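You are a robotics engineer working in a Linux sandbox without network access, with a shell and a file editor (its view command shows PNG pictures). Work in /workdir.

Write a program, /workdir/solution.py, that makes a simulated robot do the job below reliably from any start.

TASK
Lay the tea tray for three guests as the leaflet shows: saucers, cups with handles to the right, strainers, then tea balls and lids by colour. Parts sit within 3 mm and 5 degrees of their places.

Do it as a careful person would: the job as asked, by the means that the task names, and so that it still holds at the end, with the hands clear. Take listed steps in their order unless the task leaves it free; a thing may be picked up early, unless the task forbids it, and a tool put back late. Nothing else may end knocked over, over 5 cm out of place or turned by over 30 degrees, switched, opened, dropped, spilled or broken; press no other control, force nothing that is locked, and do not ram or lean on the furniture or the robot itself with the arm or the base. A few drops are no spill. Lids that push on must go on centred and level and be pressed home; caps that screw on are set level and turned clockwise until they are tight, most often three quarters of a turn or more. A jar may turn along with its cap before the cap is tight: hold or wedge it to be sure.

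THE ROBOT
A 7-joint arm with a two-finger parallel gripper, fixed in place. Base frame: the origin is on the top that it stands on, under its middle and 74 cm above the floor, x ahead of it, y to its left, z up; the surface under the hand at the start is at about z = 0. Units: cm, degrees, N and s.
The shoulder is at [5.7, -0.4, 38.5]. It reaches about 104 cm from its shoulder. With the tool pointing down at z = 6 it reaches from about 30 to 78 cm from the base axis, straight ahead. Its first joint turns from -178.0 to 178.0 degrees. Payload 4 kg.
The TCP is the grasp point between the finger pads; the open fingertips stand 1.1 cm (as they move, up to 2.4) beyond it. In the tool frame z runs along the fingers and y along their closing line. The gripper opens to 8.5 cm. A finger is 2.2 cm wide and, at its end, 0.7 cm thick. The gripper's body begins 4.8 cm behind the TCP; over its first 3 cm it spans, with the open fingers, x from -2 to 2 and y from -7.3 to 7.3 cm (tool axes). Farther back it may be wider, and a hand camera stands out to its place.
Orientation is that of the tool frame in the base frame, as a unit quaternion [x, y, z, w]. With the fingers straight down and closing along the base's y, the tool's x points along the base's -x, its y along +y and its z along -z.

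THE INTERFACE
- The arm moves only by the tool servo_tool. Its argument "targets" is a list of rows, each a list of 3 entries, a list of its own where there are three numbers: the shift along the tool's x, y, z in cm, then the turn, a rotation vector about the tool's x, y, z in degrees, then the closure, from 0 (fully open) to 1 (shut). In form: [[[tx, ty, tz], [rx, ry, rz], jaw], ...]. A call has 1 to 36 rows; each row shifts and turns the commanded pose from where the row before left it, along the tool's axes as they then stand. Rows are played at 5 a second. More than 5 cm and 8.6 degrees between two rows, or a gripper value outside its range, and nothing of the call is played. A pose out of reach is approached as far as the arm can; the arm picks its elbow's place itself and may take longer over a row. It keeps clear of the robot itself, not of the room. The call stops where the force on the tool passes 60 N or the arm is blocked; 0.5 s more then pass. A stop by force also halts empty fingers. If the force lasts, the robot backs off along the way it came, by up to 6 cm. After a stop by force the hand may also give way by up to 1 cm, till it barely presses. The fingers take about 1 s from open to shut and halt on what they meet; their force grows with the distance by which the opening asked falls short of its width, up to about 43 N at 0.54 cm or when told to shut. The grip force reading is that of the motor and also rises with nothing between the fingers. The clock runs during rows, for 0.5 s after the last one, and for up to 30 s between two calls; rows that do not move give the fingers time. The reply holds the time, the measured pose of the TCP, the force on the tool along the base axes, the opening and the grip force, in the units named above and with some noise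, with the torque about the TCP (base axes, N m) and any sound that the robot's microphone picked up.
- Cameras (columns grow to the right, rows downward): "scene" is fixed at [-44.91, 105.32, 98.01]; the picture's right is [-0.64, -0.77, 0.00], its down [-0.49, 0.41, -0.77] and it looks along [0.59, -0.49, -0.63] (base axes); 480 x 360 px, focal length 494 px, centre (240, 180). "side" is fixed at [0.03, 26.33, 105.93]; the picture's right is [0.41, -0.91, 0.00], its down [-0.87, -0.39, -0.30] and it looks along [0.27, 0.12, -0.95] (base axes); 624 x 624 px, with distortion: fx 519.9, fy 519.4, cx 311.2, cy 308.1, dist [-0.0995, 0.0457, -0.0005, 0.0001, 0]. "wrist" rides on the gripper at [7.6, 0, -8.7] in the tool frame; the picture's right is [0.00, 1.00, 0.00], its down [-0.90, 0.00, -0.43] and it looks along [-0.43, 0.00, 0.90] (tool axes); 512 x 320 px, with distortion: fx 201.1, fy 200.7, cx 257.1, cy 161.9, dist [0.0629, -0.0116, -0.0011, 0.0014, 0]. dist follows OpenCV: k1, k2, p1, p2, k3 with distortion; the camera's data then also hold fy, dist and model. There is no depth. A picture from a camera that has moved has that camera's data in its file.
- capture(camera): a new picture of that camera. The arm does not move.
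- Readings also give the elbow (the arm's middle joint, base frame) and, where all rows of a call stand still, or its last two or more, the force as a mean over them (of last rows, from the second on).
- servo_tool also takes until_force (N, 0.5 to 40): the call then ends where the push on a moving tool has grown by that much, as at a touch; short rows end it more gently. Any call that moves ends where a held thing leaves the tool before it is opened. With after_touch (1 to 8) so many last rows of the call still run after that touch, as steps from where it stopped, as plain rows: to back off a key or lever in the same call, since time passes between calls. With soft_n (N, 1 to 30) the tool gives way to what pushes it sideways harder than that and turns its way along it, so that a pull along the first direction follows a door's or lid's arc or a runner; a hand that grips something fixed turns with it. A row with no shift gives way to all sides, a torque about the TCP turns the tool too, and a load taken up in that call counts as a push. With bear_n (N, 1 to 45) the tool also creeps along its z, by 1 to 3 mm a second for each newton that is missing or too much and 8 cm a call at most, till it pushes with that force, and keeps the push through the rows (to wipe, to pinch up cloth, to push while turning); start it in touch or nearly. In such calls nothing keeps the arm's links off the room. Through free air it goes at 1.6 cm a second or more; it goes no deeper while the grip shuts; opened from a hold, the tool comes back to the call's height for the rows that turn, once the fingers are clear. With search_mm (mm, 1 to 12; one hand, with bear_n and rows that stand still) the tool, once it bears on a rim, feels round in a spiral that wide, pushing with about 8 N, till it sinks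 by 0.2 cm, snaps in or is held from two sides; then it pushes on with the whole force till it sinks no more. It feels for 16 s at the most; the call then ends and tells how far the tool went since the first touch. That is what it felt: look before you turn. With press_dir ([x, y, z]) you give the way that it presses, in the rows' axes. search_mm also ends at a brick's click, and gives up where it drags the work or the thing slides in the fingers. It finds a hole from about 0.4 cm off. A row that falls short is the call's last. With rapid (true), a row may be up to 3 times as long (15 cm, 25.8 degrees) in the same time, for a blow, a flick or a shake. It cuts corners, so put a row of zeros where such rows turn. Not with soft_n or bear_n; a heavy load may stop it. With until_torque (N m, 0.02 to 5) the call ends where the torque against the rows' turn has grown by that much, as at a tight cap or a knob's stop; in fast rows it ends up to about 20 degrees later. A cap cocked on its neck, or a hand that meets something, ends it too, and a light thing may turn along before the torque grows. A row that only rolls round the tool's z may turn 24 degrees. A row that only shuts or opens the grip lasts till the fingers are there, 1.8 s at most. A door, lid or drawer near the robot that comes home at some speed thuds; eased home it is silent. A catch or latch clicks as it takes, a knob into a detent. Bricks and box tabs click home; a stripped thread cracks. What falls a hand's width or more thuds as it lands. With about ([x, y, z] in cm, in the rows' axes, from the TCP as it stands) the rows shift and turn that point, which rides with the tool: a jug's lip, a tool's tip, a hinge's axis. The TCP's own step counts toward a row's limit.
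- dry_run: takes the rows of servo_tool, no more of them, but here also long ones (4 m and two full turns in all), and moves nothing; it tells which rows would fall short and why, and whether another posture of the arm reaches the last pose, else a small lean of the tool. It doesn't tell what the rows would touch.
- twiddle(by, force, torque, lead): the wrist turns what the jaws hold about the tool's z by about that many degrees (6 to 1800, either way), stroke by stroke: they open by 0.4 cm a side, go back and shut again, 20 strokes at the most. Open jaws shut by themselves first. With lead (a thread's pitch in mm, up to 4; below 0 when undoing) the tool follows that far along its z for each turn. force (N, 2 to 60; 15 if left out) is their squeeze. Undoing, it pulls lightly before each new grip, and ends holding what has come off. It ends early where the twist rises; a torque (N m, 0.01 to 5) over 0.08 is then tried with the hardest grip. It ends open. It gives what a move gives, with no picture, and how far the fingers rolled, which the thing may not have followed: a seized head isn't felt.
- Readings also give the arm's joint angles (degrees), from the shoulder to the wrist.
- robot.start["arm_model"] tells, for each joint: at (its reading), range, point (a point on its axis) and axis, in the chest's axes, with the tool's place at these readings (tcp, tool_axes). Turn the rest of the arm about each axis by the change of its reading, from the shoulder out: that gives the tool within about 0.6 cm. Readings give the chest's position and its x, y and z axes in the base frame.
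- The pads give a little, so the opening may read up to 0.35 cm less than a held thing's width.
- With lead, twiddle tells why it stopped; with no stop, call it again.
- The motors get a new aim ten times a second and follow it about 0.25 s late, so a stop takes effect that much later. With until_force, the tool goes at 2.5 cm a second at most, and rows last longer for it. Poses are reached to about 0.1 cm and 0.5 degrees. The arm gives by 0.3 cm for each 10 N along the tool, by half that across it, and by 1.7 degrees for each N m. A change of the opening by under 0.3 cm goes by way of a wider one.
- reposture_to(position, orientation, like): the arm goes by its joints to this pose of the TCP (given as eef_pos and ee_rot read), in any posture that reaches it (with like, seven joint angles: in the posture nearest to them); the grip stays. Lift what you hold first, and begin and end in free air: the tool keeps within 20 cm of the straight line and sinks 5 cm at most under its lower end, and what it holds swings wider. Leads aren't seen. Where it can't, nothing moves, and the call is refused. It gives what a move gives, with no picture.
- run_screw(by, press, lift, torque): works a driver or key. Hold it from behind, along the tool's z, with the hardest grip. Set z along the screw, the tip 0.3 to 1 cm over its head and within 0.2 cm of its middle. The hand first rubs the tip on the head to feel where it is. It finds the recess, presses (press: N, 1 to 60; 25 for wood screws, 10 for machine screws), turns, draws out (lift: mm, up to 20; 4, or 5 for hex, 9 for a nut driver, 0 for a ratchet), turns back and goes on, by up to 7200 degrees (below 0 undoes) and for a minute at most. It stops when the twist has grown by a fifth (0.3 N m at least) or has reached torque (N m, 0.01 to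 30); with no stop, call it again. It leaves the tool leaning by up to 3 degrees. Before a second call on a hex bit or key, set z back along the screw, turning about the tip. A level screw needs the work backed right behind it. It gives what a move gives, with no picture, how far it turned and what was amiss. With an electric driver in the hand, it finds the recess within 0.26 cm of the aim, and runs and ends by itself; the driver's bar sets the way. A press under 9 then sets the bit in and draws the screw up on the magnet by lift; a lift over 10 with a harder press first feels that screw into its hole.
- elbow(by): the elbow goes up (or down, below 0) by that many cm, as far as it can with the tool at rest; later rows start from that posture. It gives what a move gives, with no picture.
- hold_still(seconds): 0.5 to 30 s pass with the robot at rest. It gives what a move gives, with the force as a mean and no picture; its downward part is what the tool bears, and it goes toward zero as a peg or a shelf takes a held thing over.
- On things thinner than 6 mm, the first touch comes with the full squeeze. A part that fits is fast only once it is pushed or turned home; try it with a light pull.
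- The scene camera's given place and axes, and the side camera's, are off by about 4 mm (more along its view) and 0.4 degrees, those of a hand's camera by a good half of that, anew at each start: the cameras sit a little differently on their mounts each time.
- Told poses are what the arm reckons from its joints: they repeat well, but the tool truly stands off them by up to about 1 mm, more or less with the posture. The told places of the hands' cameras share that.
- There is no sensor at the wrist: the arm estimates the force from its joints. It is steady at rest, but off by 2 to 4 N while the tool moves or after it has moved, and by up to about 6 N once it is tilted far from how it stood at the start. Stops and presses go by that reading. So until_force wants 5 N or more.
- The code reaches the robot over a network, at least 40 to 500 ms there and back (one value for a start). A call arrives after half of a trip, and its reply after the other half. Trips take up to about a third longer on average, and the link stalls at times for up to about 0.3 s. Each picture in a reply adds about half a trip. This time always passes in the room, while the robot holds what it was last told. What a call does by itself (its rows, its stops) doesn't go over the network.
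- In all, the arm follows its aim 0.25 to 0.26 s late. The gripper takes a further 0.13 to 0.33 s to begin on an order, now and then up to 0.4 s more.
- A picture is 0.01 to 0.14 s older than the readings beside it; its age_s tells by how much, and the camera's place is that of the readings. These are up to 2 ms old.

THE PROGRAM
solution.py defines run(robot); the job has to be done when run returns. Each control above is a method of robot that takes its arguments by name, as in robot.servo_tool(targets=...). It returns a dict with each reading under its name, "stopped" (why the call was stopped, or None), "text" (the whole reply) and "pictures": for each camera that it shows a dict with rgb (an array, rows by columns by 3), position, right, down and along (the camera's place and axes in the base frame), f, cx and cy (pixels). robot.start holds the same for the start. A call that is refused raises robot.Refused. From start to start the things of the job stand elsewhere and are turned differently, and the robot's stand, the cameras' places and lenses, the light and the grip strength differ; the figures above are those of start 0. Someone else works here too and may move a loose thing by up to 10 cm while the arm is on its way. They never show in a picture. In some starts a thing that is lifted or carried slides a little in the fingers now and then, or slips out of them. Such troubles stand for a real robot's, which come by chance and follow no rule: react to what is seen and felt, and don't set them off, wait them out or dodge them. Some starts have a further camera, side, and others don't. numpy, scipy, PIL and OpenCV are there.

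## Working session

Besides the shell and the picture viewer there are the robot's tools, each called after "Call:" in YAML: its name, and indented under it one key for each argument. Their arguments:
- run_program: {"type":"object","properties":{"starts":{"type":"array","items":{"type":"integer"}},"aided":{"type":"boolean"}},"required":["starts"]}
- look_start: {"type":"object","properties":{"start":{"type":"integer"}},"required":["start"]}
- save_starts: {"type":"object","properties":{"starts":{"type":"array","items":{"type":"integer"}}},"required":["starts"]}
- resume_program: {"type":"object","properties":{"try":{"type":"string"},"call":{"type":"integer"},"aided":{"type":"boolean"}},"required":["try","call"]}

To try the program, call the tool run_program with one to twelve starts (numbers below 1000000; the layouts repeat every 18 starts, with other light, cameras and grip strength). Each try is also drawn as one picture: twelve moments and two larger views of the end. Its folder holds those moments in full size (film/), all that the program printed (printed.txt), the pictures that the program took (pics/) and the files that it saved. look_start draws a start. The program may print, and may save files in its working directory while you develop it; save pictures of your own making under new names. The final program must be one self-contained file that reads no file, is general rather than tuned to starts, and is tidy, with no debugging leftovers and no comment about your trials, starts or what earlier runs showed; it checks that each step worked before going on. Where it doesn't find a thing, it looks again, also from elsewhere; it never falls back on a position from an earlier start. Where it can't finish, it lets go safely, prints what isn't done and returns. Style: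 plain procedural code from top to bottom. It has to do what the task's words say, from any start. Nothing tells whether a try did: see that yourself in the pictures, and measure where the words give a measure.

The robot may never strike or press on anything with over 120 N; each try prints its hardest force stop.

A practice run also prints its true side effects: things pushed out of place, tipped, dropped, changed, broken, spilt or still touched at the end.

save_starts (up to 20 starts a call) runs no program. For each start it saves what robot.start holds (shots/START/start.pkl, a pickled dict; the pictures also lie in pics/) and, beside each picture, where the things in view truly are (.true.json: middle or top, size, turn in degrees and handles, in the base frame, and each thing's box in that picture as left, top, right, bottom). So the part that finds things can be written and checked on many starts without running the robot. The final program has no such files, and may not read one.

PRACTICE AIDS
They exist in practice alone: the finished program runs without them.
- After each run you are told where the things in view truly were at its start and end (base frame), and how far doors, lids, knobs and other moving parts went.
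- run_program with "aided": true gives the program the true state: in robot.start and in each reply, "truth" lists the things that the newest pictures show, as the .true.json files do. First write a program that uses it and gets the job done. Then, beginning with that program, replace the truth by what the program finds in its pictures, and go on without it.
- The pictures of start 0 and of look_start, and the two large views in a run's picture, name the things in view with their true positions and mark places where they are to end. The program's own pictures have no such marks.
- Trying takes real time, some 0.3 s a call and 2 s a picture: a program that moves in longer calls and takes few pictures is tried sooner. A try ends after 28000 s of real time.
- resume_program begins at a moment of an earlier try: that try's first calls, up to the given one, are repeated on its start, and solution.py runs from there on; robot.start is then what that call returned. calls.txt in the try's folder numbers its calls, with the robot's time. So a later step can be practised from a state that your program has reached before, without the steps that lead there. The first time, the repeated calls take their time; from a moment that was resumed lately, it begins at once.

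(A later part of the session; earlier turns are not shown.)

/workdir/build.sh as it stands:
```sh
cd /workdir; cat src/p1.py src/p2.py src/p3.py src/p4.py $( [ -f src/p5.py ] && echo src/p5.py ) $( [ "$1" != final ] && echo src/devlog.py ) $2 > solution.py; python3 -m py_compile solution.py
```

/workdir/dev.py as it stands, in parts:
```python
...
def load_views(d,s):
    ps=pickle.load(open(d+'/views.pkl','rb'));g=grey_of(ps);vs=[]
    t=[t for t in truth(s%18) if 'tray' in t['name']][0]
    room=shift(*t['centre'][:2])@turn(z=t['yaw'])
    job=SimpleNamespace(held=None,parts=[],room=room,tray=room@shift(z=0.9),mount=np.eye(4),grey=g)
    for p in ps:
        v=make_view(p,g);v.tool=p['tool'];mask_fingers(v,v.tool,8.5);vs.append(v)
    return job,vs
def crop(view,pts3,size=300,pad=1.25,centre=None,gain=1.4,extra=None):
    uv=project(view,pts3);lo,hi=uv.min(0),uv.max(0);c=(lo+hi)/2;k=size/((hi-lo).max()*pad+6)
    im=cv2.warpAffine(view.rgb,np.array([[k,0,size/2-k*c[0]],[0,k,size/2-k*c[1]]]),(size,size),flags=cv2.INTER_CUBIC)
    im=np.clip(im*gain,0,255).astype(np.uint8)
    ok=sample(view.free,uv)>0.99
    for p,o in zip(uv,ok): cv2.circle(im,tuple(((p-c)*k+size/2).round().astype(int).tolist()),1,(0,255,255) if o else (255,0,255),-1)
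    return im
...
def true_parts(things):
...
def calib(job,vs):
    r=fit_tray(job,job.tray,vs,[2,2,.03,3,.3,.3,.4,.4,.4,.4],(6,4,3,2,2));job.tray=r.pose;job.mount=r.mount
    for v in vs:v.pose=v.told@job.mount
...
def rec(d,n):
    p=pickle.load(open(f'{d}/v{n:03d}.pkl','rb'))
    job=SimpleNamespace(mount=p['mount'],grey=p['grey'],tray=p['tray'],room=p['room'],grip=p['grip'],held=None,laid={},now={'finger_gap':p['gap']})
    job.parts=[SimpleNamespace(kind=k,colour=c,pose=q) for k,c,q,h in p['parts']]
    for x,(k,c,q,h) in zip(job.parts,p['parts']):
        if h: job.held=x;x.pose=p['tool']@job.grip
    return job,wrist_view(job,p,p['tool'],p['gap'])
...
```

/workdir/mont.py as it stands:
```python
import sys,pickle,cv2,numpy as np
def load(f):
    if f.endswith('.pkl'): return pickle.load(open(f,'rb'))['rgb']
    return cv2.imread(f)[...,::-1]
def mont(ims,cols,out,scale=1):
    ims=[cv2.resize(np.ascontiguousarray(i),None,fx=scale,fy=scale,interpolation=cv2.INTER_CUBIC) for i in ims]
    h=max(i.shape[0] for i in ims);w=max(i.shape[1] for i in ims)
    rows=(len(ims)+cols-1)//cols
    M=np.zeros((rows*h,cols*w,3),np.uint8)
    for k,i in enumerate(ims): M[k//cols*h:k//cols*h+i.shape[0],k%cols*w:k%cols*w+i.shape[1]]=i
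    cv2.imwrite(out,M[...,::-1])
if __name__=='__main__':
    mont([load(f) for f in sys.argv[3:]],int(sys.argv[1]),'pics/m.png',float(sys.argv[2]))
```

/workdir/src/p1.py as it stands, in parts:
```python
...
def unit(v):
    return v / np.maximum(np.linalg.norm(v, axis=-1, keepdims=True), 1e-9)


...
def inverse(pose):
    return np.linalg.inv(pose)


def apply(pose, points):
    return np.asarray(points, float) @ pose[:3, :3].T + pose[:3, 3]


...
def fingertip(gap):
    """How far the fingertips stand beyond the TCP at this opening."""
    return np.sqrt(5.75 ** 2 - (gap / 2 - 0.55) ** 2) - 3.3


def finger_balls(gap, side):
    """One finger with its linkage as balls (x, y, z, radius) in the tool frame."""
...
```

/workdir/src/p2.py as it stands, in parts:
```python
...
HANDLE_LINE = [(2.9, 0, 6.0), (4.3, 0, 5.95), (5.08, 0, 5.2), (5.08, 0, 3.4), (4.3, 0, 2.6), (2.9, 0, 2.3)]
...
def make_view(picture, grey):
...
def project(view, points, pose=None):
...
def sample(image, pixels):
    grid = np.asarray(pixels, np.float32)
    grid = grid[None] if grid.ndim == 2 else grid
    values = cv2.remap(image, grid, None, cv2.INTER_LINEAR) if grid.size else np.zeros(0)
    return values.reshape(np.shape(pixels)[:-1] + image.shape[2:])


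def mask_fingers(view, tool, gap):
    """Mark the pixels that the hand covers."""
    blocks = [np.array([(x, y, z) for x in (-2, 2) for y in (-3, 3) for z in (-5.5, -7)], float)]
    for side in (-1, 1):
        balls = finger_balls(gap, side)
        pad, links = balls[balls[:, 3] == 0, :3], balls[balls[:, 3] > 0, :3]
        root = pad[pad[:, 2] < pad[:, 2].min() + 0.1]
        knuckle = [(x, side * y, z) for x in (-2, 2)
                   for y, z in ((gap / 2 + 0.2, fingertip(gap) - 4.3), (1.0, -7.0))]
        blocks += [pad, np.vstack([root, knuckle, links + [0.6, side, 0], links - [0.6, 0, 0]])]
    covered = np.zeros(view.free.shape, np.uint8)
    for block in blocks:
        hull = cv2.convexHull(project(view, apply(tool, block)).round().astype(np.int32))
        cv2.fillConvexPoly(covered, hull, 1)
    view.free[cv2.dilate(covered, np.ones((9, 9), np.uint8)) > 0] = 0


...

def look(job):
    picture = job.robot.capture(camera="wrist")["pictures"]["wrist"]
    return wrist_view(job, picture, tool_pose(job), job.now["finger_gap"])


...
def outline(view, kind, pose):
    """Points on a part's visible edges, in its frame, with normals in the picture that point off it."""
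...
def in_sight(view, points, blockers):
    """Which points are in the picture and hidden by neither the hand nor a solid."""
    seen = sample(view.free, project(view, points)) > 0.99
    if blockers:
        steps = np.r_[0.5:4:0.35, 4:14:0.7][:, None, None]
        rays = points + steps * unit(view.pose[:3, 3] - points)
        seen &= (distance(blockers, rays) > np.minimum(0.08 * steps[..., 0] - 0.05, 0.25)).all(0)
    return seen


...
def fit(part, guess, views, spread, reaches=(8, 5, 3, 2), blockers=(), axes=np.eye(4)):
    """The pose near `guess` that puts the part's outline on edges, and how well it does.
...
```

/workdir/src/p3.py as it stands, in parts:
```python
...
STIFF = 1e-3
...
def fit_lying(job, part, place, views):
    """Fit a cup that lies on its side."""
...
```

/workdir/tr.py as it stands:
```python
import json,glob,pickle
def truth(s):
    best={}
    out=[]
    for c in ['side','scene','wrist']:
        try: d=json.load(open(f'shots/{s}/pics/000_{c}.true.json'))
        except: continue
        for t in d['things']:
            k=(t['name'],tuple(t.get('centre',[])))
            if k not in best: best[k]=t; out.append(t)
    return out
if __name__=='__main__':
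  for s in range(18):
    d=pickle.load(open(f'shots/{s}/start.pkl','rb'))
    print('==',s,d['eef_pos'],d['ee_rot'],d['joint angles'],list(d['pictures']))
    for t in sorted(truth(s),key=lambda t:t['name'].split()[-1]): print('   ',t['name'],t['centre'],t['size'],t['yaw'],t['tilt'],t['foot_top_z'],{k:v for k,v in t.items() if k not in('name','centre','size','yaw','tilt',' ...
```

Call:
run_program:
  starts: [0,22]
  aided: true

```text
start 0: the program ran to its end; ended at 53 s after 27 calls; force stops 0; side effects: guest tea yellow broken; picture: runs/012_start0/film.png
truly, at the start (base frame, cm): bamboo tea tray middle [37.8, 40.0, 2.4], turned -90.0 degrees; saucer middle [41.8, 75.0, 1.9], turned -90.0 degrees; yellow tea cup middle [31.2, 2.2, 4.5], turned -109.0 degrees; tea strainer middle [29.7, 17.8, 3.2], turned -173.0 degrees; yellow tea ball middle [17.1, 61.4, 2.2], turned -47.0 degrees; yellow cup lid middle [13.5, 39.0, 1.8], turned -24.0 degrees; saucer middle [29.3, 75.0, 1.9], turned -90.0 degrees; red tea cup middle [42.3, 16.2, 4.5], turned -90.0 degrees; tea strainer middle [22.3, 19.0, 3.2], turned -90.0 degrees; red tea ball middle [22.4, 63.3, 2.2], turned 118.0 degrees; red cup lid middle [26.3, 27.2, 2.6], turned -88.0 degrees; saucer middle [40.3, 63.5, 1.9], turned -90.0 degrees; green tea cup middle [55.8, 11.8, 3.6], turned 30.0 degrees; tea strainer middle [21.3, 9.5, 3.2], turned -90.0 degrees; green tea ball middle [29.5, 67.6, 2.2], turned -74.0 degrees; green cup lid middle [22.8, 50.0, 2.6], turned -90.0 degrees
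truly, at the end (base frame, cm): bamboo tea tray middle [37.8, 40.0, 2.4], turned -90.0 degrees; saucer middle [41.8, 75.0, 1.9], turned -90.0 degrees; yellow tea cup middle [31.2, 2.2, 4.5], turned -109.0 degrees; tea strainer middle [29.7, 17.8, 3.2], turned -173.0 degrees; yellow tea ball middle [17.1, 61.4, 2.1], turned -47.0 degrees; yellow cup lid middle [13.5, 39.0, 1.8], turned -24.0 degrees; saucer middle [29.3, 75.0, 1.9], turned -90.0 degrees; red tea cup middle [42.3, 16.2, 4.5], turned -90.0 degrees; tea strainer middle [22.3, 19.0, 3.2], turned -90.0 degrees; red tea ball middle [30.1, 17.8, 2.6], turned 79.0 degrees; red cup lid middle [26.3, 27.2, 2.6], turned -88.0 degrees; saucer middle [40.3, 63.5, 1.9], turned -90.0 degrees; green tea cup middle [55.8, 11.8, 3.6], turned 30.0 degrees; tea strainer middle [21.3, 9.5, 3.2], turned -90.0 degrees; green tea ball middle [29.5, 67.6, 2.2], turned -74.0 degrees; green cup lid middle [22.8, 50.0, 2.6], turned -90.0 degrees
free 4.2 4.28 0.0
free 3.0 2.97 0.0
free 2.6 2.55 0.1
free 2.2 2.16 0.0
free 3.0 2.97 0.0
free 2.45 2.49 0.2
yellow 2.6 2.6 0.7
yellow 2.55 2.6 0.3
yellow 2.5 2.6 0.0
yellow 2.45 2.52 3.7
yellow 2.4 2.52 2.7
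yellow 2.35 2.35 0.1
red 2.5 2.55 1.5
lifted 2.55 1.6
[29.7  17.8   0.95] [[30.1, 17.8, 2.6]]

start 22: the program ran to its end; ended at 54 s after 32 calls; force stops 0; side effects: none; picture: runs/012_start22/film.png
truly, at the start (base frame, cm): bamboo tea tray middle [35.6, 42.4, 2.4], turned -89.0 degrees; saucer middle [38.8, 77.5, 1.9], turned -89.0 degrees; yellow tea cup middle [29.4, 2.4, 4.5], turned -78.0 degrees; tea strainer middle [30.7, 19.7, 3.2], turned -89.0 degrees; yellow tea ball middle [15.5, 60.8, 2.2], turned 160.0 degrees; yellow cup lid middle [17.5, 43.6, 2.6], turned 176.0 degrees; saucer middle [26.3, 77.1, 1.9], turned -89.0 degrees; red tea cup middle [40.7, 18.7, 4.5], turned -89.0 degrees; tea strainer middle [20.7, 21.0, 3.2], turned -89.0 degrees; red tea ball middle [16.5, 65.7, 2.2], turned 22.0 degrees; red cup lid middle [15.3, 35.3, 2.6], turned -86.0 degrees; saucer middle [37.6, 65.9, 1.9], turned -89.0 degrees; green tea cup middle [46.4, 6.3, 4.5], turned 19.0 degrees; tea strainer middle [19.9, 11.5, 3.2], turned -89.0 degrees; green tea ball middle [26.2, 69.4, 2.2], turned 0.0 degrees; green cup lid middle [21.6, 53.6, 2.6], turned 114.0 degrees
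truly, at the end (base frame, cm): bamboo tea tray middle [35.6, 42.4, 2.4], turned -89.0 degrees; saucer middle [38.8, 77.5, 1.9], turned -89.0 degrees; yellow tea cup middle [29.4, 2.4, 4.5], turned -78.0 degrees; tea strainer middle [30.7, 19.7, 3.2], turned -89.0 degrees; yellow tea ball middle [15.6, 60.8, 2.2], turned 160.0 degrees; yellow cup lid middle [17.5, 43.6, 2.6], turned 176.0 degrees; saucer middle [26.3, 77.1, 1.9], turned -89.0 degrees; red tea cup middle [40.7, 18.7, 4.5], turned -89.0 degrees; tea strainer middle [20.7, 21.0, 3.2], turned -89.0 degrees; red tea ball middle [31.3, 19.5, 2.6], turned -20.0 degrees; red cup lid middle [15.3, 35.3, 2.6], turned -86.0 degrees; saucer middle [37.6, 65.9, 1.9], turned -89.0 degrees; green tea cup middle [46.4, 6.3, 4.5], turned 19.0 degrees; tea strainer middle [19.9, 11.5, 3.2], turned -89.0 degrees; green tea ball middle [26.2, 69.4, 2.2], turned 0.0 degrees; green cup lid middle [21.6, 53.6, 2.6], turned 114.0 degrees
free 4.2 4.16 0.0
free 3.0 2.97 0.2
free 2.6 2.57 0.1
free 2.2 2.16 0.0
free 3.0 2.97 0.1
free 2.45 2.48 0.1
yellow 2.6 2.59 0.0
yellow 2.55 2.59 0.3
yellow 2.5 2.59 0.7
yellow 2.45 2.57 0.9
yellow 2.4 2.51 3.0
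yellow 2.35 2.51 4.0
yellow 2.3 2.48 5.4
yellow 2.25 2.48 6.1
yellow 2.2 2.48 6.8
yellow 2.1 2.43 10.9
yellow 2.0 2.43 10.6
red 2.5 2.57 0.4
lifted 2.57 0.3
[30.7  19.7   0.95] [[31.3, 19.5, 2.6]]
```

```bash
cd /workdir; cat > t11.py <<'E'
exec(open('dev.py').read())
ims=[]
for n in (21,25,32,36,40,44):
    job,v=rec('runs/011_start0',n);p=job.held
    ims.append(crop(v,apply(p.pose,outline(v,p.kind,p.pose)[0]),500,1.15,gain=1.7))
mont(ims,3,'pics/m.png')
E
python3 t11.py
```

```text
(no output)
```

View /workdir/pics/m.png

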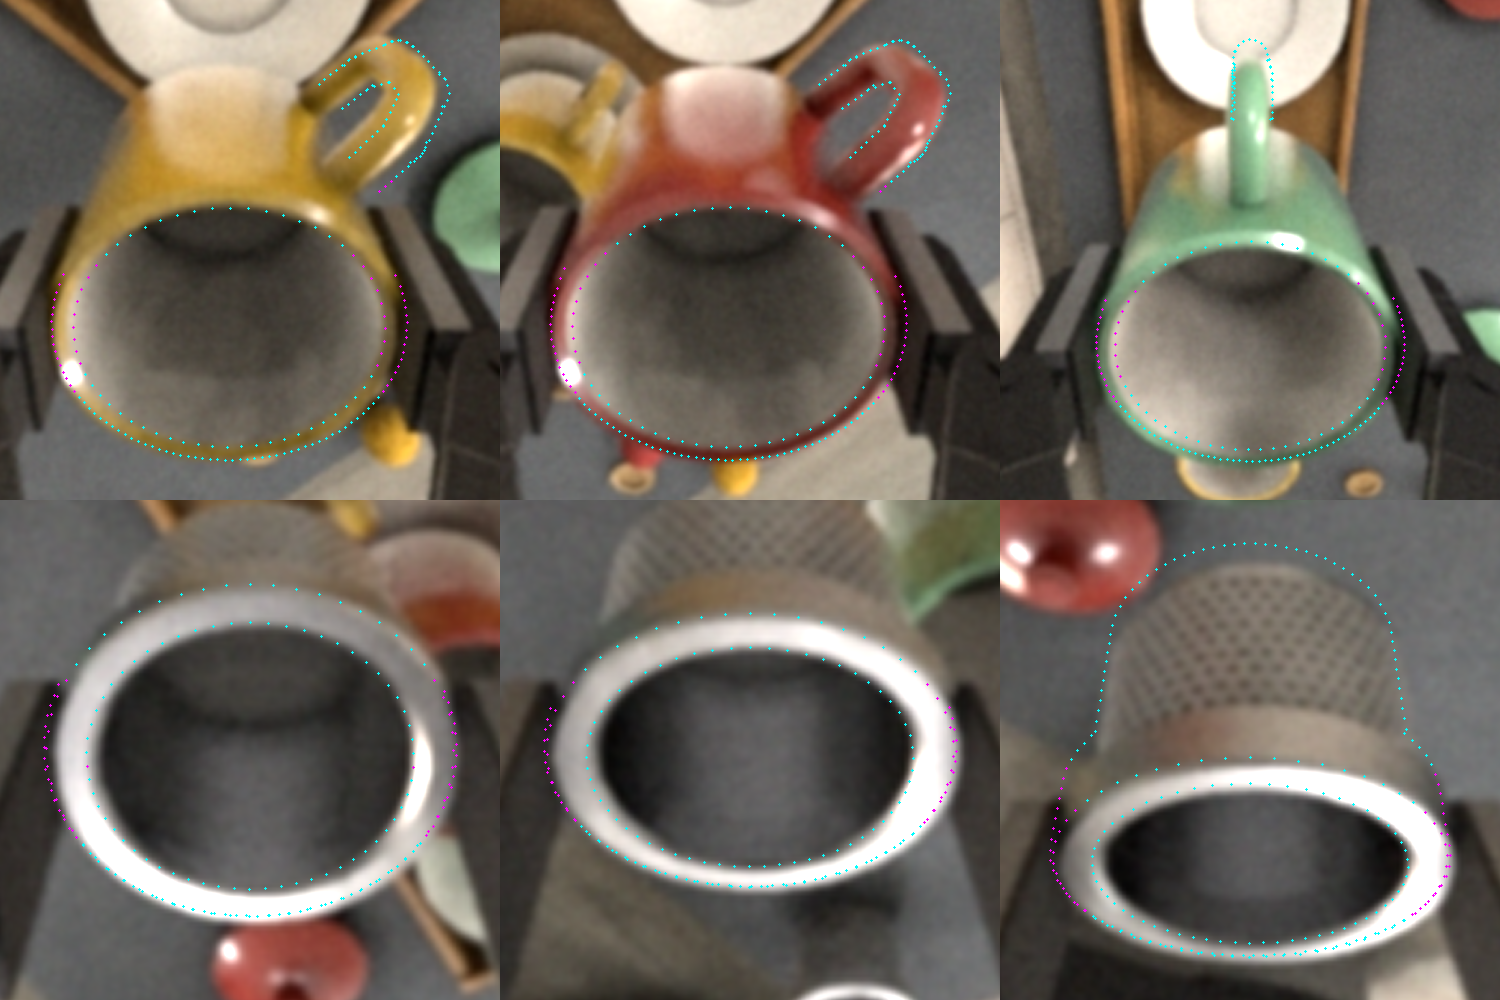

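```bash
cd /workdir; python3 - <<'E'
s=open('src/p2.py').read()
s=s.replace('''    seen = sample(view.free, project(view, points)) > 0.99
''','''    pixels, local = project(view, points), apply(inverse(view.tool), points)
    between_pads = (np.abs(local[:, 1]) < view.gap / 2 + 0.2) & (local[:, 2] > -2.5)
    seen = np.where(between_pads, sample(view.frame, pixels), sample(view.free, pixels)) > 0.99
''')
a=s.index('def mask_fingers');b=s.index('def look(job)')
s=s[:a]+'''def masked(view, blocks):
    """The view's free pixels without those that these blocks on the hand cover."""
    covered = np.zeros(view.free.shape, np.uint8)
    for block in blocks:
        hull = cv2.convexHull(project(view, apply(view.tool, block)).round().astype(np.int32))
        cv2.fillConvexPoly(covered, hull, 1)
    return view.free * (cv2.dilate(covered, np.ones((9, 9), np.uint8)) == 0)


def wrist_view(job, picture, tool, gap):
    """A view that knows where the hand is in it: `frame` leaves out its palm, `free` all of it."""
    view = make_view(picture, job.grey)
    view.pose, view.tool, view.gap = view.told @ job.mount, tool, gap
    view.frame = masked(view, [[(x, y, z) for x in (-2, 2) for y in (-3, 3) for z in (-5.5, -7)]])
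    blocks = []
    for side in (-1, 1):
        balls = finger_balls(gap, side)
        pad, links = balls[balls[:, 3] == 0, :3], balls[balls[:, 3] > 0, :3]
        root = pad[pad[:, 2] < pad[:, 2].min() + 0.1]
        knuckle = [(x, side * y, z) for x in (-2, 2)
                   for y, z in ((gap / 2 + 0.2, fingertip(gap) - 4.3), (1.0, -7.0))]
        blocks += [pad, np.vstack([root, knuckle, links + [0.6, side, 0], links - [0.6, 0, 0]])]
    view.free = view.frame * masked(view, blocks)
    return view


'''+s[b:]
open('src/p2.py','w').write(s)
s=open('dev.py').read()
s=s.replace("v=make_view(p,g);v.tool=p['tool'];mask_fingers(v,v.tool,8.5);vs.append(v)","vs.append(wrist_view(job,p,p['tool'],8.5))")
open('dev.py','w').write(s)
E
cat > t12.py <<'E'
exec(open('dev.py').read())
# ortho side views of handle / strainer
def plane(v,pose,xs,zs,k):
    g=np.stack([*np.meshgrid(xs,zs)],-1);P=np.stack([g[...,0],0*g[...,0],g[...,1]],-1)
    im=np.clip(sample(v.picture['rgb'].astype(np.float32),project(v,apply(pose,P)))*1.7,0,255).astype(np.uint8).copy()
    for x in range(int(xs[0]),int(xs[-1])+1): im[:,np.argmin(abs(xs-x))]//=2
    for z in range(0,8): im[np.argmin(abs(zs-z))]//=2
    return im
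ims=[]
for d,n in (('011',21),('011',25),('011',36),('011',40),('011',44),('011',31)):
    job,v=rec(glob.glob(f'runs/{d}*')[0],n)
    for p in job.parts:
        if p.kind!='cup' or p.pose is None: continue
        e=unit(apply(inverse(p.pose),v.pose[:3,3])-[4,0,4])
        if abs(e[1])>.4 and in_sight(v,apply(p.pose,HANDLE_LINE),()).mean()>.8:
            r=fit(p,p.pose,[v],[.3,.3,.3,STIFF,STIFF,STIFF],(5,3,2));print(n,p.colour,e,r.score)
            ims.append(plane(v,r.pose,np.arange(2,6.5,.02),np.arange(7.5,0,-.02),50))
job,vs=load_views('runs/008_start20',20);calib(job,vs)
p=[p for p in true_parts(truth(2)) if p.tilt>80 and p.kind=='cup'][0];job.parts=[p]
r=fit_lying(job,p,np.array([41.,-36.7,0]),vs)
for v in vs:
    if in_sight(v,apply(r.pose,HANDLE_LINE),()).mean()>.8: ims.append(plane(v,r.pose,np.arange(2,6.5,.02),np.arange(7.5,0,-.02),50))
mont(ims[:14],7,'pics/m.png')
E
python3 t12.py
```

```text
21 yellow [0.12 0.43 0.9 ] 0.6911934040608868
25 red [0.12 0.42 0.9 ] 0.7747148852476228
```

View /workdir/pics/m.png

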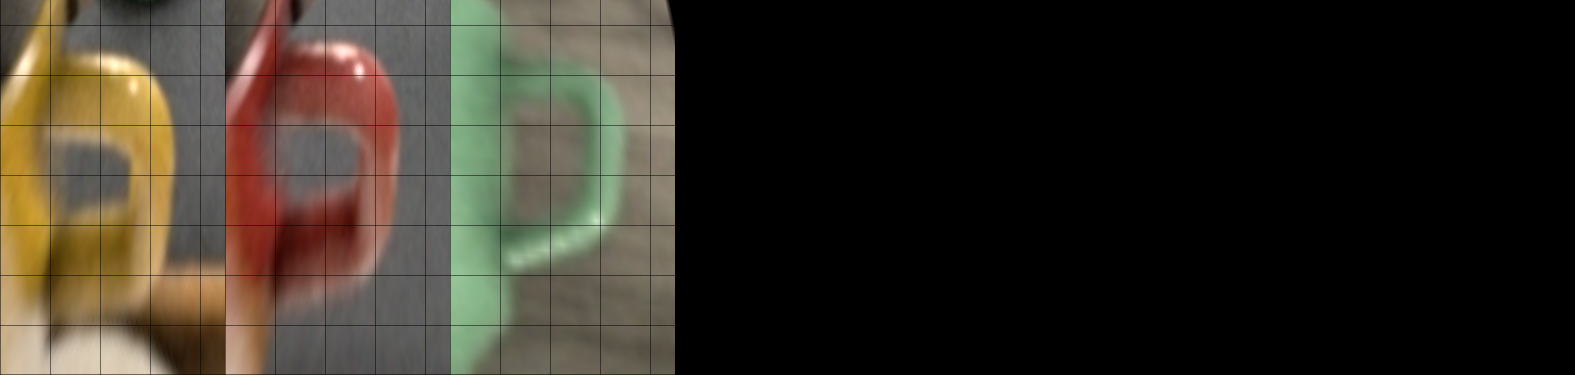

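```bash
cd /workdir && ls && cat build.sh && wc -l src/*.py && cat src/p1.py
```

```text
__pycache__
base.py
build.sh
cam.py
colstat.py
dev.py
handchk.py
lg.sh
mont.py
ov.py
pics
runs
shots
solution.py
src
start0
t1.py
t10.py
t11.py
t12.py
t2.py
t3.py
t4.py
t5.py
t6.py
t7.py
t8.py
t9.py
tr.py
vview.py
cd /workdir; cat src/p1.py src/p2.py src/p3.py src/p4.py $( [ -f src/p5.py ] && echo src/p5.py ) $( [ "$1" != final ] && echo src/devlog.py ) $2 > solution.py; python3 -m py_compile solution.py
   17 src/collect.py
   54 src/devlog.py
  348 src/p1.py
  315 src/p2.py
  206 src/p3.py
  257 src/p4.py
   14 src/x1.py
   16 src/x2.py
 1227 total
"""Lay the tea tray for three guests: saucers, cups, strainers, tea balls and lids.

Units are cm, degrees and N. A pose is a 4 x 4 matrix in the base frame. A part's own frame
has its origin in the middle of its foot, z along its axis and, on a cup, x towards the
handle. The tray's frame has x to the right and y towards the leaflet.
"""
from types import SimpleNamespace

import cv2
import numpy as np
from scipy.spatial.transform import Rotation

# ---------------------------------------------------------------- the set and the robot

COLOURS = ("yellow", "red", "green")  # from left to right, as on the leaflet
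RING_X = (-10.4, 0.0, 10.4)
TRAY_HALF = (16.25, 5.75)
TRAY_WALL, TRAY_FLOOR, TRAY_TOP = 0.5, 0.6, 3.0
MAT_TOP = 0.9

RADIUS = {"saucer": 4.4, "cup": 3.0, "strainer": 2.9, "ball": 1.3, "lid": 3.0}
HEIGHT = {"saucer": 2.0, "cup": 7.2, "strainer": 4.5, "ball": 2.6, "lid": 3.4}
# What the hand keeps clear of, as cylinders: radius, from height, to height.
BULK = {"saucer": [(4.4, 1.1, 2.0), (2.6, 0, 1.1)], "cup": [(3.0, 0, 7.2)],
        "strainer": [(2.9, 0, 4.5)], "ball": [(1.3, 0.5, 2.1), (1.0, 0, 2.6)],
        "lid": [(3.0, 0, 1.4), (2.0, 0, 1.85), (0.8, 0, 3.4)]}
HANDLE_BOX = ((2.9, -0.45, 1.9), (5.5, 0.45, 6.4))

# Furniture of the work place as boxes, round the spot where the tray is first seen.
MAT_BOX = ((-41.3, -21.7, -1), (41.3, 10.7, MAT_TOP))
FURNITURE = [((-99, -99, -9), (150, 99, 0)),  # table
             ((-99, 31.5, 0), (150, 99, 99)),  # wall
             ((-99, 9, 63), (150, 99, 99)),  # shelf
             ((49.8, -3, 0), (150, 12, 5)), ((50, 4.7, 0), (61.5, 10.6, 15)),  # conference set
             ((65, 11, 0), (150, 99, 32))]
LEAFLET_BOX, LEAFLET_FOOT, LEAFLET_LEAN = ((-22.5, 0, 0), (21, 30, 31)), 12.0, 27
STAND = [((-13, -13.5, 0), (12.5, 21.5, 10.3)), ((1, -5, 0), (11, 5, 44))]  # base frame

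SHOULDER = np.array([6.0, 0.0, 38.5])
WRIST_BACK = 31.0  # from the TCP back to the wrist's middle joint
REACH = (25.5, 72.3)  # from the shoulder to that joint
LENS = np.array([7.6, 0.0, -8.7])  # the wrist camera in the tool frame
FULL_GAP = 8.5
UP = np.array([0.0, 0.0, 1.0])


class Trouble(Exception):
    """A step did not work."""


# ---------------------------------------------------------------- geometry

def unit(v):
    return v / np.maximum(np.linalg.norm(v, axis=-1, keepdims=True), 1e-9)


def shift(x=0.0, y=0.0, z=0.0):
    pose = np.eye(4)
    pose[:3, 3] = x, y, z
    return pose


def turn(x=0.0, y=0.0, z=0.0):
    pose = np.eye(4)
    pose[:3, :3] = cv2.Rodrigues(np.radians([float(x), float(y), float(z)]))[0]
    return pose


def inverse(pose):
    return np.linalg.inv(pose)


def apply(pose, points):
    return np.asarray(points, float) @ pose[:3, :3].T + pose[:3, 3]


def turn_of(pose):
    return np.degrees(Rotation.from_matrix(pose[..., :3, :3]).as_rotvec())


def bearing(v):
    return np.degrees(np.arctan2(v[..., 1], v[..., 0]))


def wrap(angle):
    return (angle + 180) % 360 - 180


def tilt_of(pose):
    return np.degrees(np.arccos(np.clip(pose[2, 2], -1, 1)))


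def flat_gap(a, b):
    return np.linalg.norm(np.asarray(a)[..., :2] - np.asarray(b)[..., :2], axis=-1)


def swing_to(start, end):
    """The smallest rotation that takes one direction to another."""
    axis = np.cross(start, end)
    return turn(*unit(axis) * np.degrees(np.arctan2(np.linalg.norm(axis), start @ end)))


def between(a, b, share):
    pose = a @ turn(*turn_of(inverse(a) @ b) * share)
    pose[:3, 3] = a[:3, 3] + (b[:3, 3] - a[:3, 3]) * share
    return pose


def circle(radius, height, count=72):
    angles = np.arange(count) * 2 * np.pi / count
    return np.stack([radius * np.cos(angles), radius * np.sin(angles), np.full(count, height)], 1)


def hand_down(side, lean=0.0):
    """Fingers down, the camera at bearing `side`, the fingertips swung towards it by `lean`."""
    return turn(z=side) @ turn(x=180) @ turn(y=lean)


def middle(part):
    return apply(part.pose, [0, 0, HEIGHT[part.kind] / 2])


# ---------------------------------------------------------------- clearance and reach

def fingertip(gap):
    """How far the fingertips stand beyond the TCP at this opening."""
    return np.sqrt(5.75 ** 2 - (gap / 2 - 0.55) ** 2) - 3.3


def finger_balls(gap, side):
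    """One finger with its linkage as balls (x, y, z, radius) in the tool frame."""
    tip = fingertip(gap)
    pad = [(x, gap / 2 + y, tip - back, 0) for x in (-1.1, 0, 1.1)
           for back, thick in ((0, 0.75), (0.9, 0.8), (1.8, 1.15), (2.7, 1.6), (3.7, 2.2))
           for y in (0, thick)]
    links = [(x, (1 - k) * (gap / 2 + 2.2) + k * (5.3 + gap / 10),
              (1 - k) * (tip - 5.1) - k * (7.3 + gap / 6), 1.0)
             for x in (-1, 1) for k in np.linspace(0, 1, 4)]
    return np.array(pad + links) * [1, side, 1, 1]


def hand_balls(*gaps):
    body = [(0, 0, -10, 4.2), (0, 0, -14, 4.3), (-4.5, 0, -11.5, 2.3), (8.2, 0, -10, 2.3)]
    body += [(0, 0, z, 4.6) for z in (-18, -22, -26, -30, -33)]
    body += [(5.8, y, -17, 2.8) for y in (-2.5, 0, 2.5)]
    return np.vstack([body] + [finger_balls(gap, side) for gap in gaps for side in (-1, 1)])


def part_balls(kind, pose):
    """Points on a part's surface, in the form of hand_balls."""
    points = [circle(r, h, 12) for r, *ends in BULK[kind] for h in ends]
    if kind == "cup":
        points += [circle(3.0, 3.6, 12), [(5.5, 0, h) for h in (2.2, 4.2, 6.2)]]
    return np.pad(apply(pose, np.vstack(points)), ((0, 0), (0, 1)))


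def box(pose, corners):
    low, high = np.array(corners, float)
    return inverse(pose @ shift(*(low + high) / 2)), (high - low) / 2


def part_solids(part):
    solids = [(inverse(part.pose @ shift(z=(low + high) / 2)), np.array([r, (high - low) / 2]))
              for r, low, high in BULK[part.kind]]
    return solids + ([box(part.pose, HANDLE_BOX)] if part.kind == "cup" else [])


def obstacles(job, without=()):
    """All that the hand could meet, as (inverse pose, half sizes) of boxes and cylinders."""
    (x, y), wall = TRAY_HALF, TRAY_WALL
    tray = [((-x, -y, 0), (x, y, TRAY_FLOOR))]
    tray += [((-x, low, 0), (x, low + wall, TRAY_TOP)) for low in (-y, y - wall)]
    tray += [((low, -y, 0), (low + wall, y, TRAY_TOP)) for low in (-x, x - wall)]
    solids = [box(np.eye(4), corners) for corners in STAND]
    solids += [box(job.room, corners) for corners in FURNITURE + [MAT_BOX]]
    solids += [box(job.room @ shift(y=LEAFLET_FOOT) @ turn(x=-LEAFLET_LEAN), LEAFLET_BOX)]
    solids += [box(job.tray, corners) for corners in tray]
    for part in job.parts:
        if part.pose is not None and part is not job.held and all(part is not p for p in without):
            solids += part_solids(part)
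    return solids


def distance(solids, points, enough=9.0):
    """How far each point is from the nearest solid, below zero inside one."""
    flat = points.reshape(-1, 3).T.astype(np.float32)
    least = np.full(flat.shape[1], enough, np.float32)
    for frame, half in solids:
        local = np.abs(frame[:3, :3].astype(np.float32) @ flat + frame[:3, 3:].astype(np.float32))
        if len(half) == 2:
            local = np.stack([np.sqrt(local[0] ** 2 + local[1] ** 2), local[2]])
        over = local - half[:, None].astype(np.float32)
        away = np.sqrt((np.maximum(over, 0) ** 2).sum(0)) + np.minimum(over.max(0), 0)
        least = np.minimum(least, away)
    return least.reshape(points.shape[:-1])


def clearance(solids, balls, poses):
    """For each pose, the least distance of the balls from the solids."""
    poses = np.asarray(poses).reshape(-1, 4, 4)
    points = np.einsum("nij,kj->nki", poses[:, :3, :3], balls[:, :3]) + poses[:, None, :3, 3]
    return (distance(solids, points) - balls[:, 3]).min(1)


def strain(poses):
    """How awkward each tool pose is for the arm; 10 and more is out of reach."""
    poses = np.asarray(poses).reshape(-1, 4, 4)
    wrist = poses[:, :3, 3] - WRIST_BACK * poses[:, :3, 2] - SHOULDER
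    span, radius = np.linalg.norm(wrist, axis=1), np.linalg.norm(wrist[:, :2], axis=1)
    twist = np.abs(wrap(bearing(poses[:, :3, 0]) - bearing(poses[:, :3, 3] - SHOULDER)))
    inward = -np.einsum("ni,ni->n", poses[:, :2, 2], unit(wrist[:, :2]))
    out = (span > REACH[1]) | (radius < REACH[0]) | (twist > 160) | (inward > 0.8 - span / 150)
    edge = np.maximum(span - REACH[1] + 3, 0) + np.maximum(REACH[0] + 2 - radius, 0)
    return 10 * out + 0.1 * edge + np.maximum(twist - 100, 0) / 60 + twist / 900


# ---------------------------------------------------------------- moving

def tool_pose(job):
    pose = shift(*job.now["eef_pos"])
    pose[:3, :3] = Rotation.from_quat(job.now["ee_rot"]).as_matrix()
    return pose


def closure(gap):
    return float(np.interp(gap, [0, 2.13, 4.23, 6.44, 8.12, FULL_GAP], [1, 0.75, 0.5, 0.25, 0.056, 0]))


def paced(path, step):
    """Poses along a path, one a row, that ease in and out."""
    path = np.asarray(path)
    lengths = np.linalg.norm(np.diff(path[:, :3, 3], axis=0), axis=1)
    turns = np.linalg.norm(turn_of(inverse(path[:-1]) @ path[1:]), axis=1)
    marks = np.r_[0, np.cumsum(np.maximum(lengths / step, turns / min(8, 4 * step)) + 1e-9)]
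    ramp = 3 if step > 2 else 2 if step > 0.5 else 1
    count = int(np.ceil(marks[-1])) + ramp - 1
    speeds = np.minimum(ramp, np.minimum(np.arange(count) + 1, count - np.arange(count)))
    places = np.interp(np.cumsum(speeds) / speeds.sum() * marks[-1], marks, np.arange(len(path)))
    starts = np.minimum(places.astype(int), len(path) - 2)
    return [between(path[i], path[i + 1], place - i) for i, place in zip(starts, places)]


def play(job, poses, **options):
    """Send the poses as rows. Tells why the arm stopped early, or None."""
    poses = np.array([tool_pose(job)] + list(poses))
    steps = inverse(poses[:-1]) @ poses[1:]
    rows = [[step[:3, 3].tolist(), angles.tolist(), job.jaw]
            for step, angles in zip(steps, turn_of(steps))]
    for first in range(0, len(rows), 36):
        job.now = job.robot.servo_tool(targets=rows[first:first + 36], **options)
        if job.now["stopped"]:
            return job.now["stopped"]
    return None


def follow(job, legs, step=4.0):
    """Go along paths through free air and come to rest at the end."""
    poses = [pose for leg in legs for pose in paced(leg, step)]
    stopped = play(job, poses + poses[-1:] * 2)
    missed = np.linalg.norm(tool_pose(job)[:3, 3] - poses[-1][:3, 3])
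    if stopped or missed > 0.8:
        raise Trouble(stopped or f"the arm fell {missed:.1f} cm short")


def move(job, goal, step=2.0):
    follow(job, [[tool_pose(job), goal]], step)


def feel(job, goal, step, force=7):
    """Go straight to the goal, but stop at a touch. Tells why it stopped, or None."""
    return play(job, paced([tool_pose(job), goal], step), until_force=force)


def set_gap(job, gap):
    job.jaw = closure(gap)
    play(job, [tool_pose(job)])


def polar(pose):
    """Bearing, radius and height round the first joint, with the hand's twist and lean."""
    place = pose[:3, 3] - SHOULDER * [1, 1, 0]
    local = turn(z=-bearing(place)) @ pose
    lean = swing_to(-UP, local[:3, 2])
    twist = bearing((lean.T @ local)[:3, 0])
    return np.r_[bearing(place), np.hypot(*place[:2]), place[2], twist, turn_of(lean)[:2]]


def from_polar(around, radius, height, twist, lean_x, lean_y):
    return (shift(*SHOULDER[:2]) @ turn(z=around) @ shift(radius, 0, height)
            @ turn(lean_x, lean_y) @ hand_down(twist))


def travel(job, goal, gap=None):
    """Go up, round the base and down to the goal, by the lowest way that is clear."""
    here = tool_pose(job)
    start, end = polar(here), polar(goal)
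    if abs(start[3]) > 150 and start[3] * job.now["joint angles"][6] < 0:
        start[3] -= 360 * np.sign(start[3])
    gaps = [job.now["finger_gap"]] + ([] if gap is None else [gap])
    balls = hand_balls(*gaps)
    if job.held:
        balls = np.vstack([balls, part_balls(job.held.kind, job.grip)])
    solids = obstacles(job)
    wanted = min(2.0, clearance(solids, balls, [here, goal]).min() - 0.1)
    share = np.linspace(0, 1, 33)[:, None]
    bow = np.minimum(1, np.sin(share[:, 0] * np.pi) * 1.5)
    best = None
    for rise, pull in sorted(((r, p) for r in range(0, 20, 2) for p in (0, 0.4, 0.8)),
                             key=lambda way: way[0] + 6 * way[1]):
        way = start + (end - start) * share
        level = min(start[2], end[2]) + rise
        way[:, 2] = np.maximum(way[:, 2], level)
        way[:, 1] += pull * bow * (40 - way[:, 1])
        way[:, 4:] *= 1 - pull * bow[:, None]
        arc = [from_polar(*values) for values in way]
        ends = [between(a, b, k) for a, b in ((here, arc[0]), (arc[-1], goal)) for k in (0.3, 0.6)]
        wrists = np.array(arc)[:, :3, 3] - WRIST_BACK * np.array(arc)[:, :3, 2] - SHOULDER
        span = np.linalg.norm(wrists, axis=1)
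        score = clearance(solids, balls, arc + ends).min()
        score -= 2 * max(0, span.max() - REACH[1] - 0.5, REACH[0] - 0.7 - span.min())
        if best is None or score > best[0] + 0.05:
            best = score, arc
        if score >= wanted:
            break
    score, arc = best
    if score < min(wanted, 0.2):
        raise Trouble("there is no clear way for the hand")
    if gap is not None:
        job.jaw = closure(gap)
    legs = [[here, arc[0]], arc, [arc[-1], goal]]
    follow(job, [leg for leg in legs if leg is arc or abs(leg[0][2, 3] - leg[1][2, 3]) > 0.01])


def view_pose(job, point, distance, side=None):
    """A tool pose from which the wrist camera sees the point, if possible from bearing `side`."""
    aim = unit(np.array([-0.2, 0, 1]))
    ways = [(s, lean) for s in range(0, 360, 15) for lean in (0, -12, 12, -24, 24, 36)]
    poses = np.array([shift(*point) @ hand_down(*way) @ shift(*-(LENS + aim * distance))
                      for way in ways])
    sides, leans = np.array(ways).T
    if side is None:
        side = bearing(tool_pose(job)[:3, 0])
    room = clearance(obstacles(job), hand_balls(FULL_GAP), poses)
    cost = strain(poses) + np.abs(leans) / 40 + np.abs(wrap(sides - side)) / 60
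    cost += 2 * np.maximum(3 - room, 0) + 10 * (room < 1)
    if cost.min() >= 10:
        raise Trouble("the camera cannot get there")
    return poses[cost.argmin()]
```

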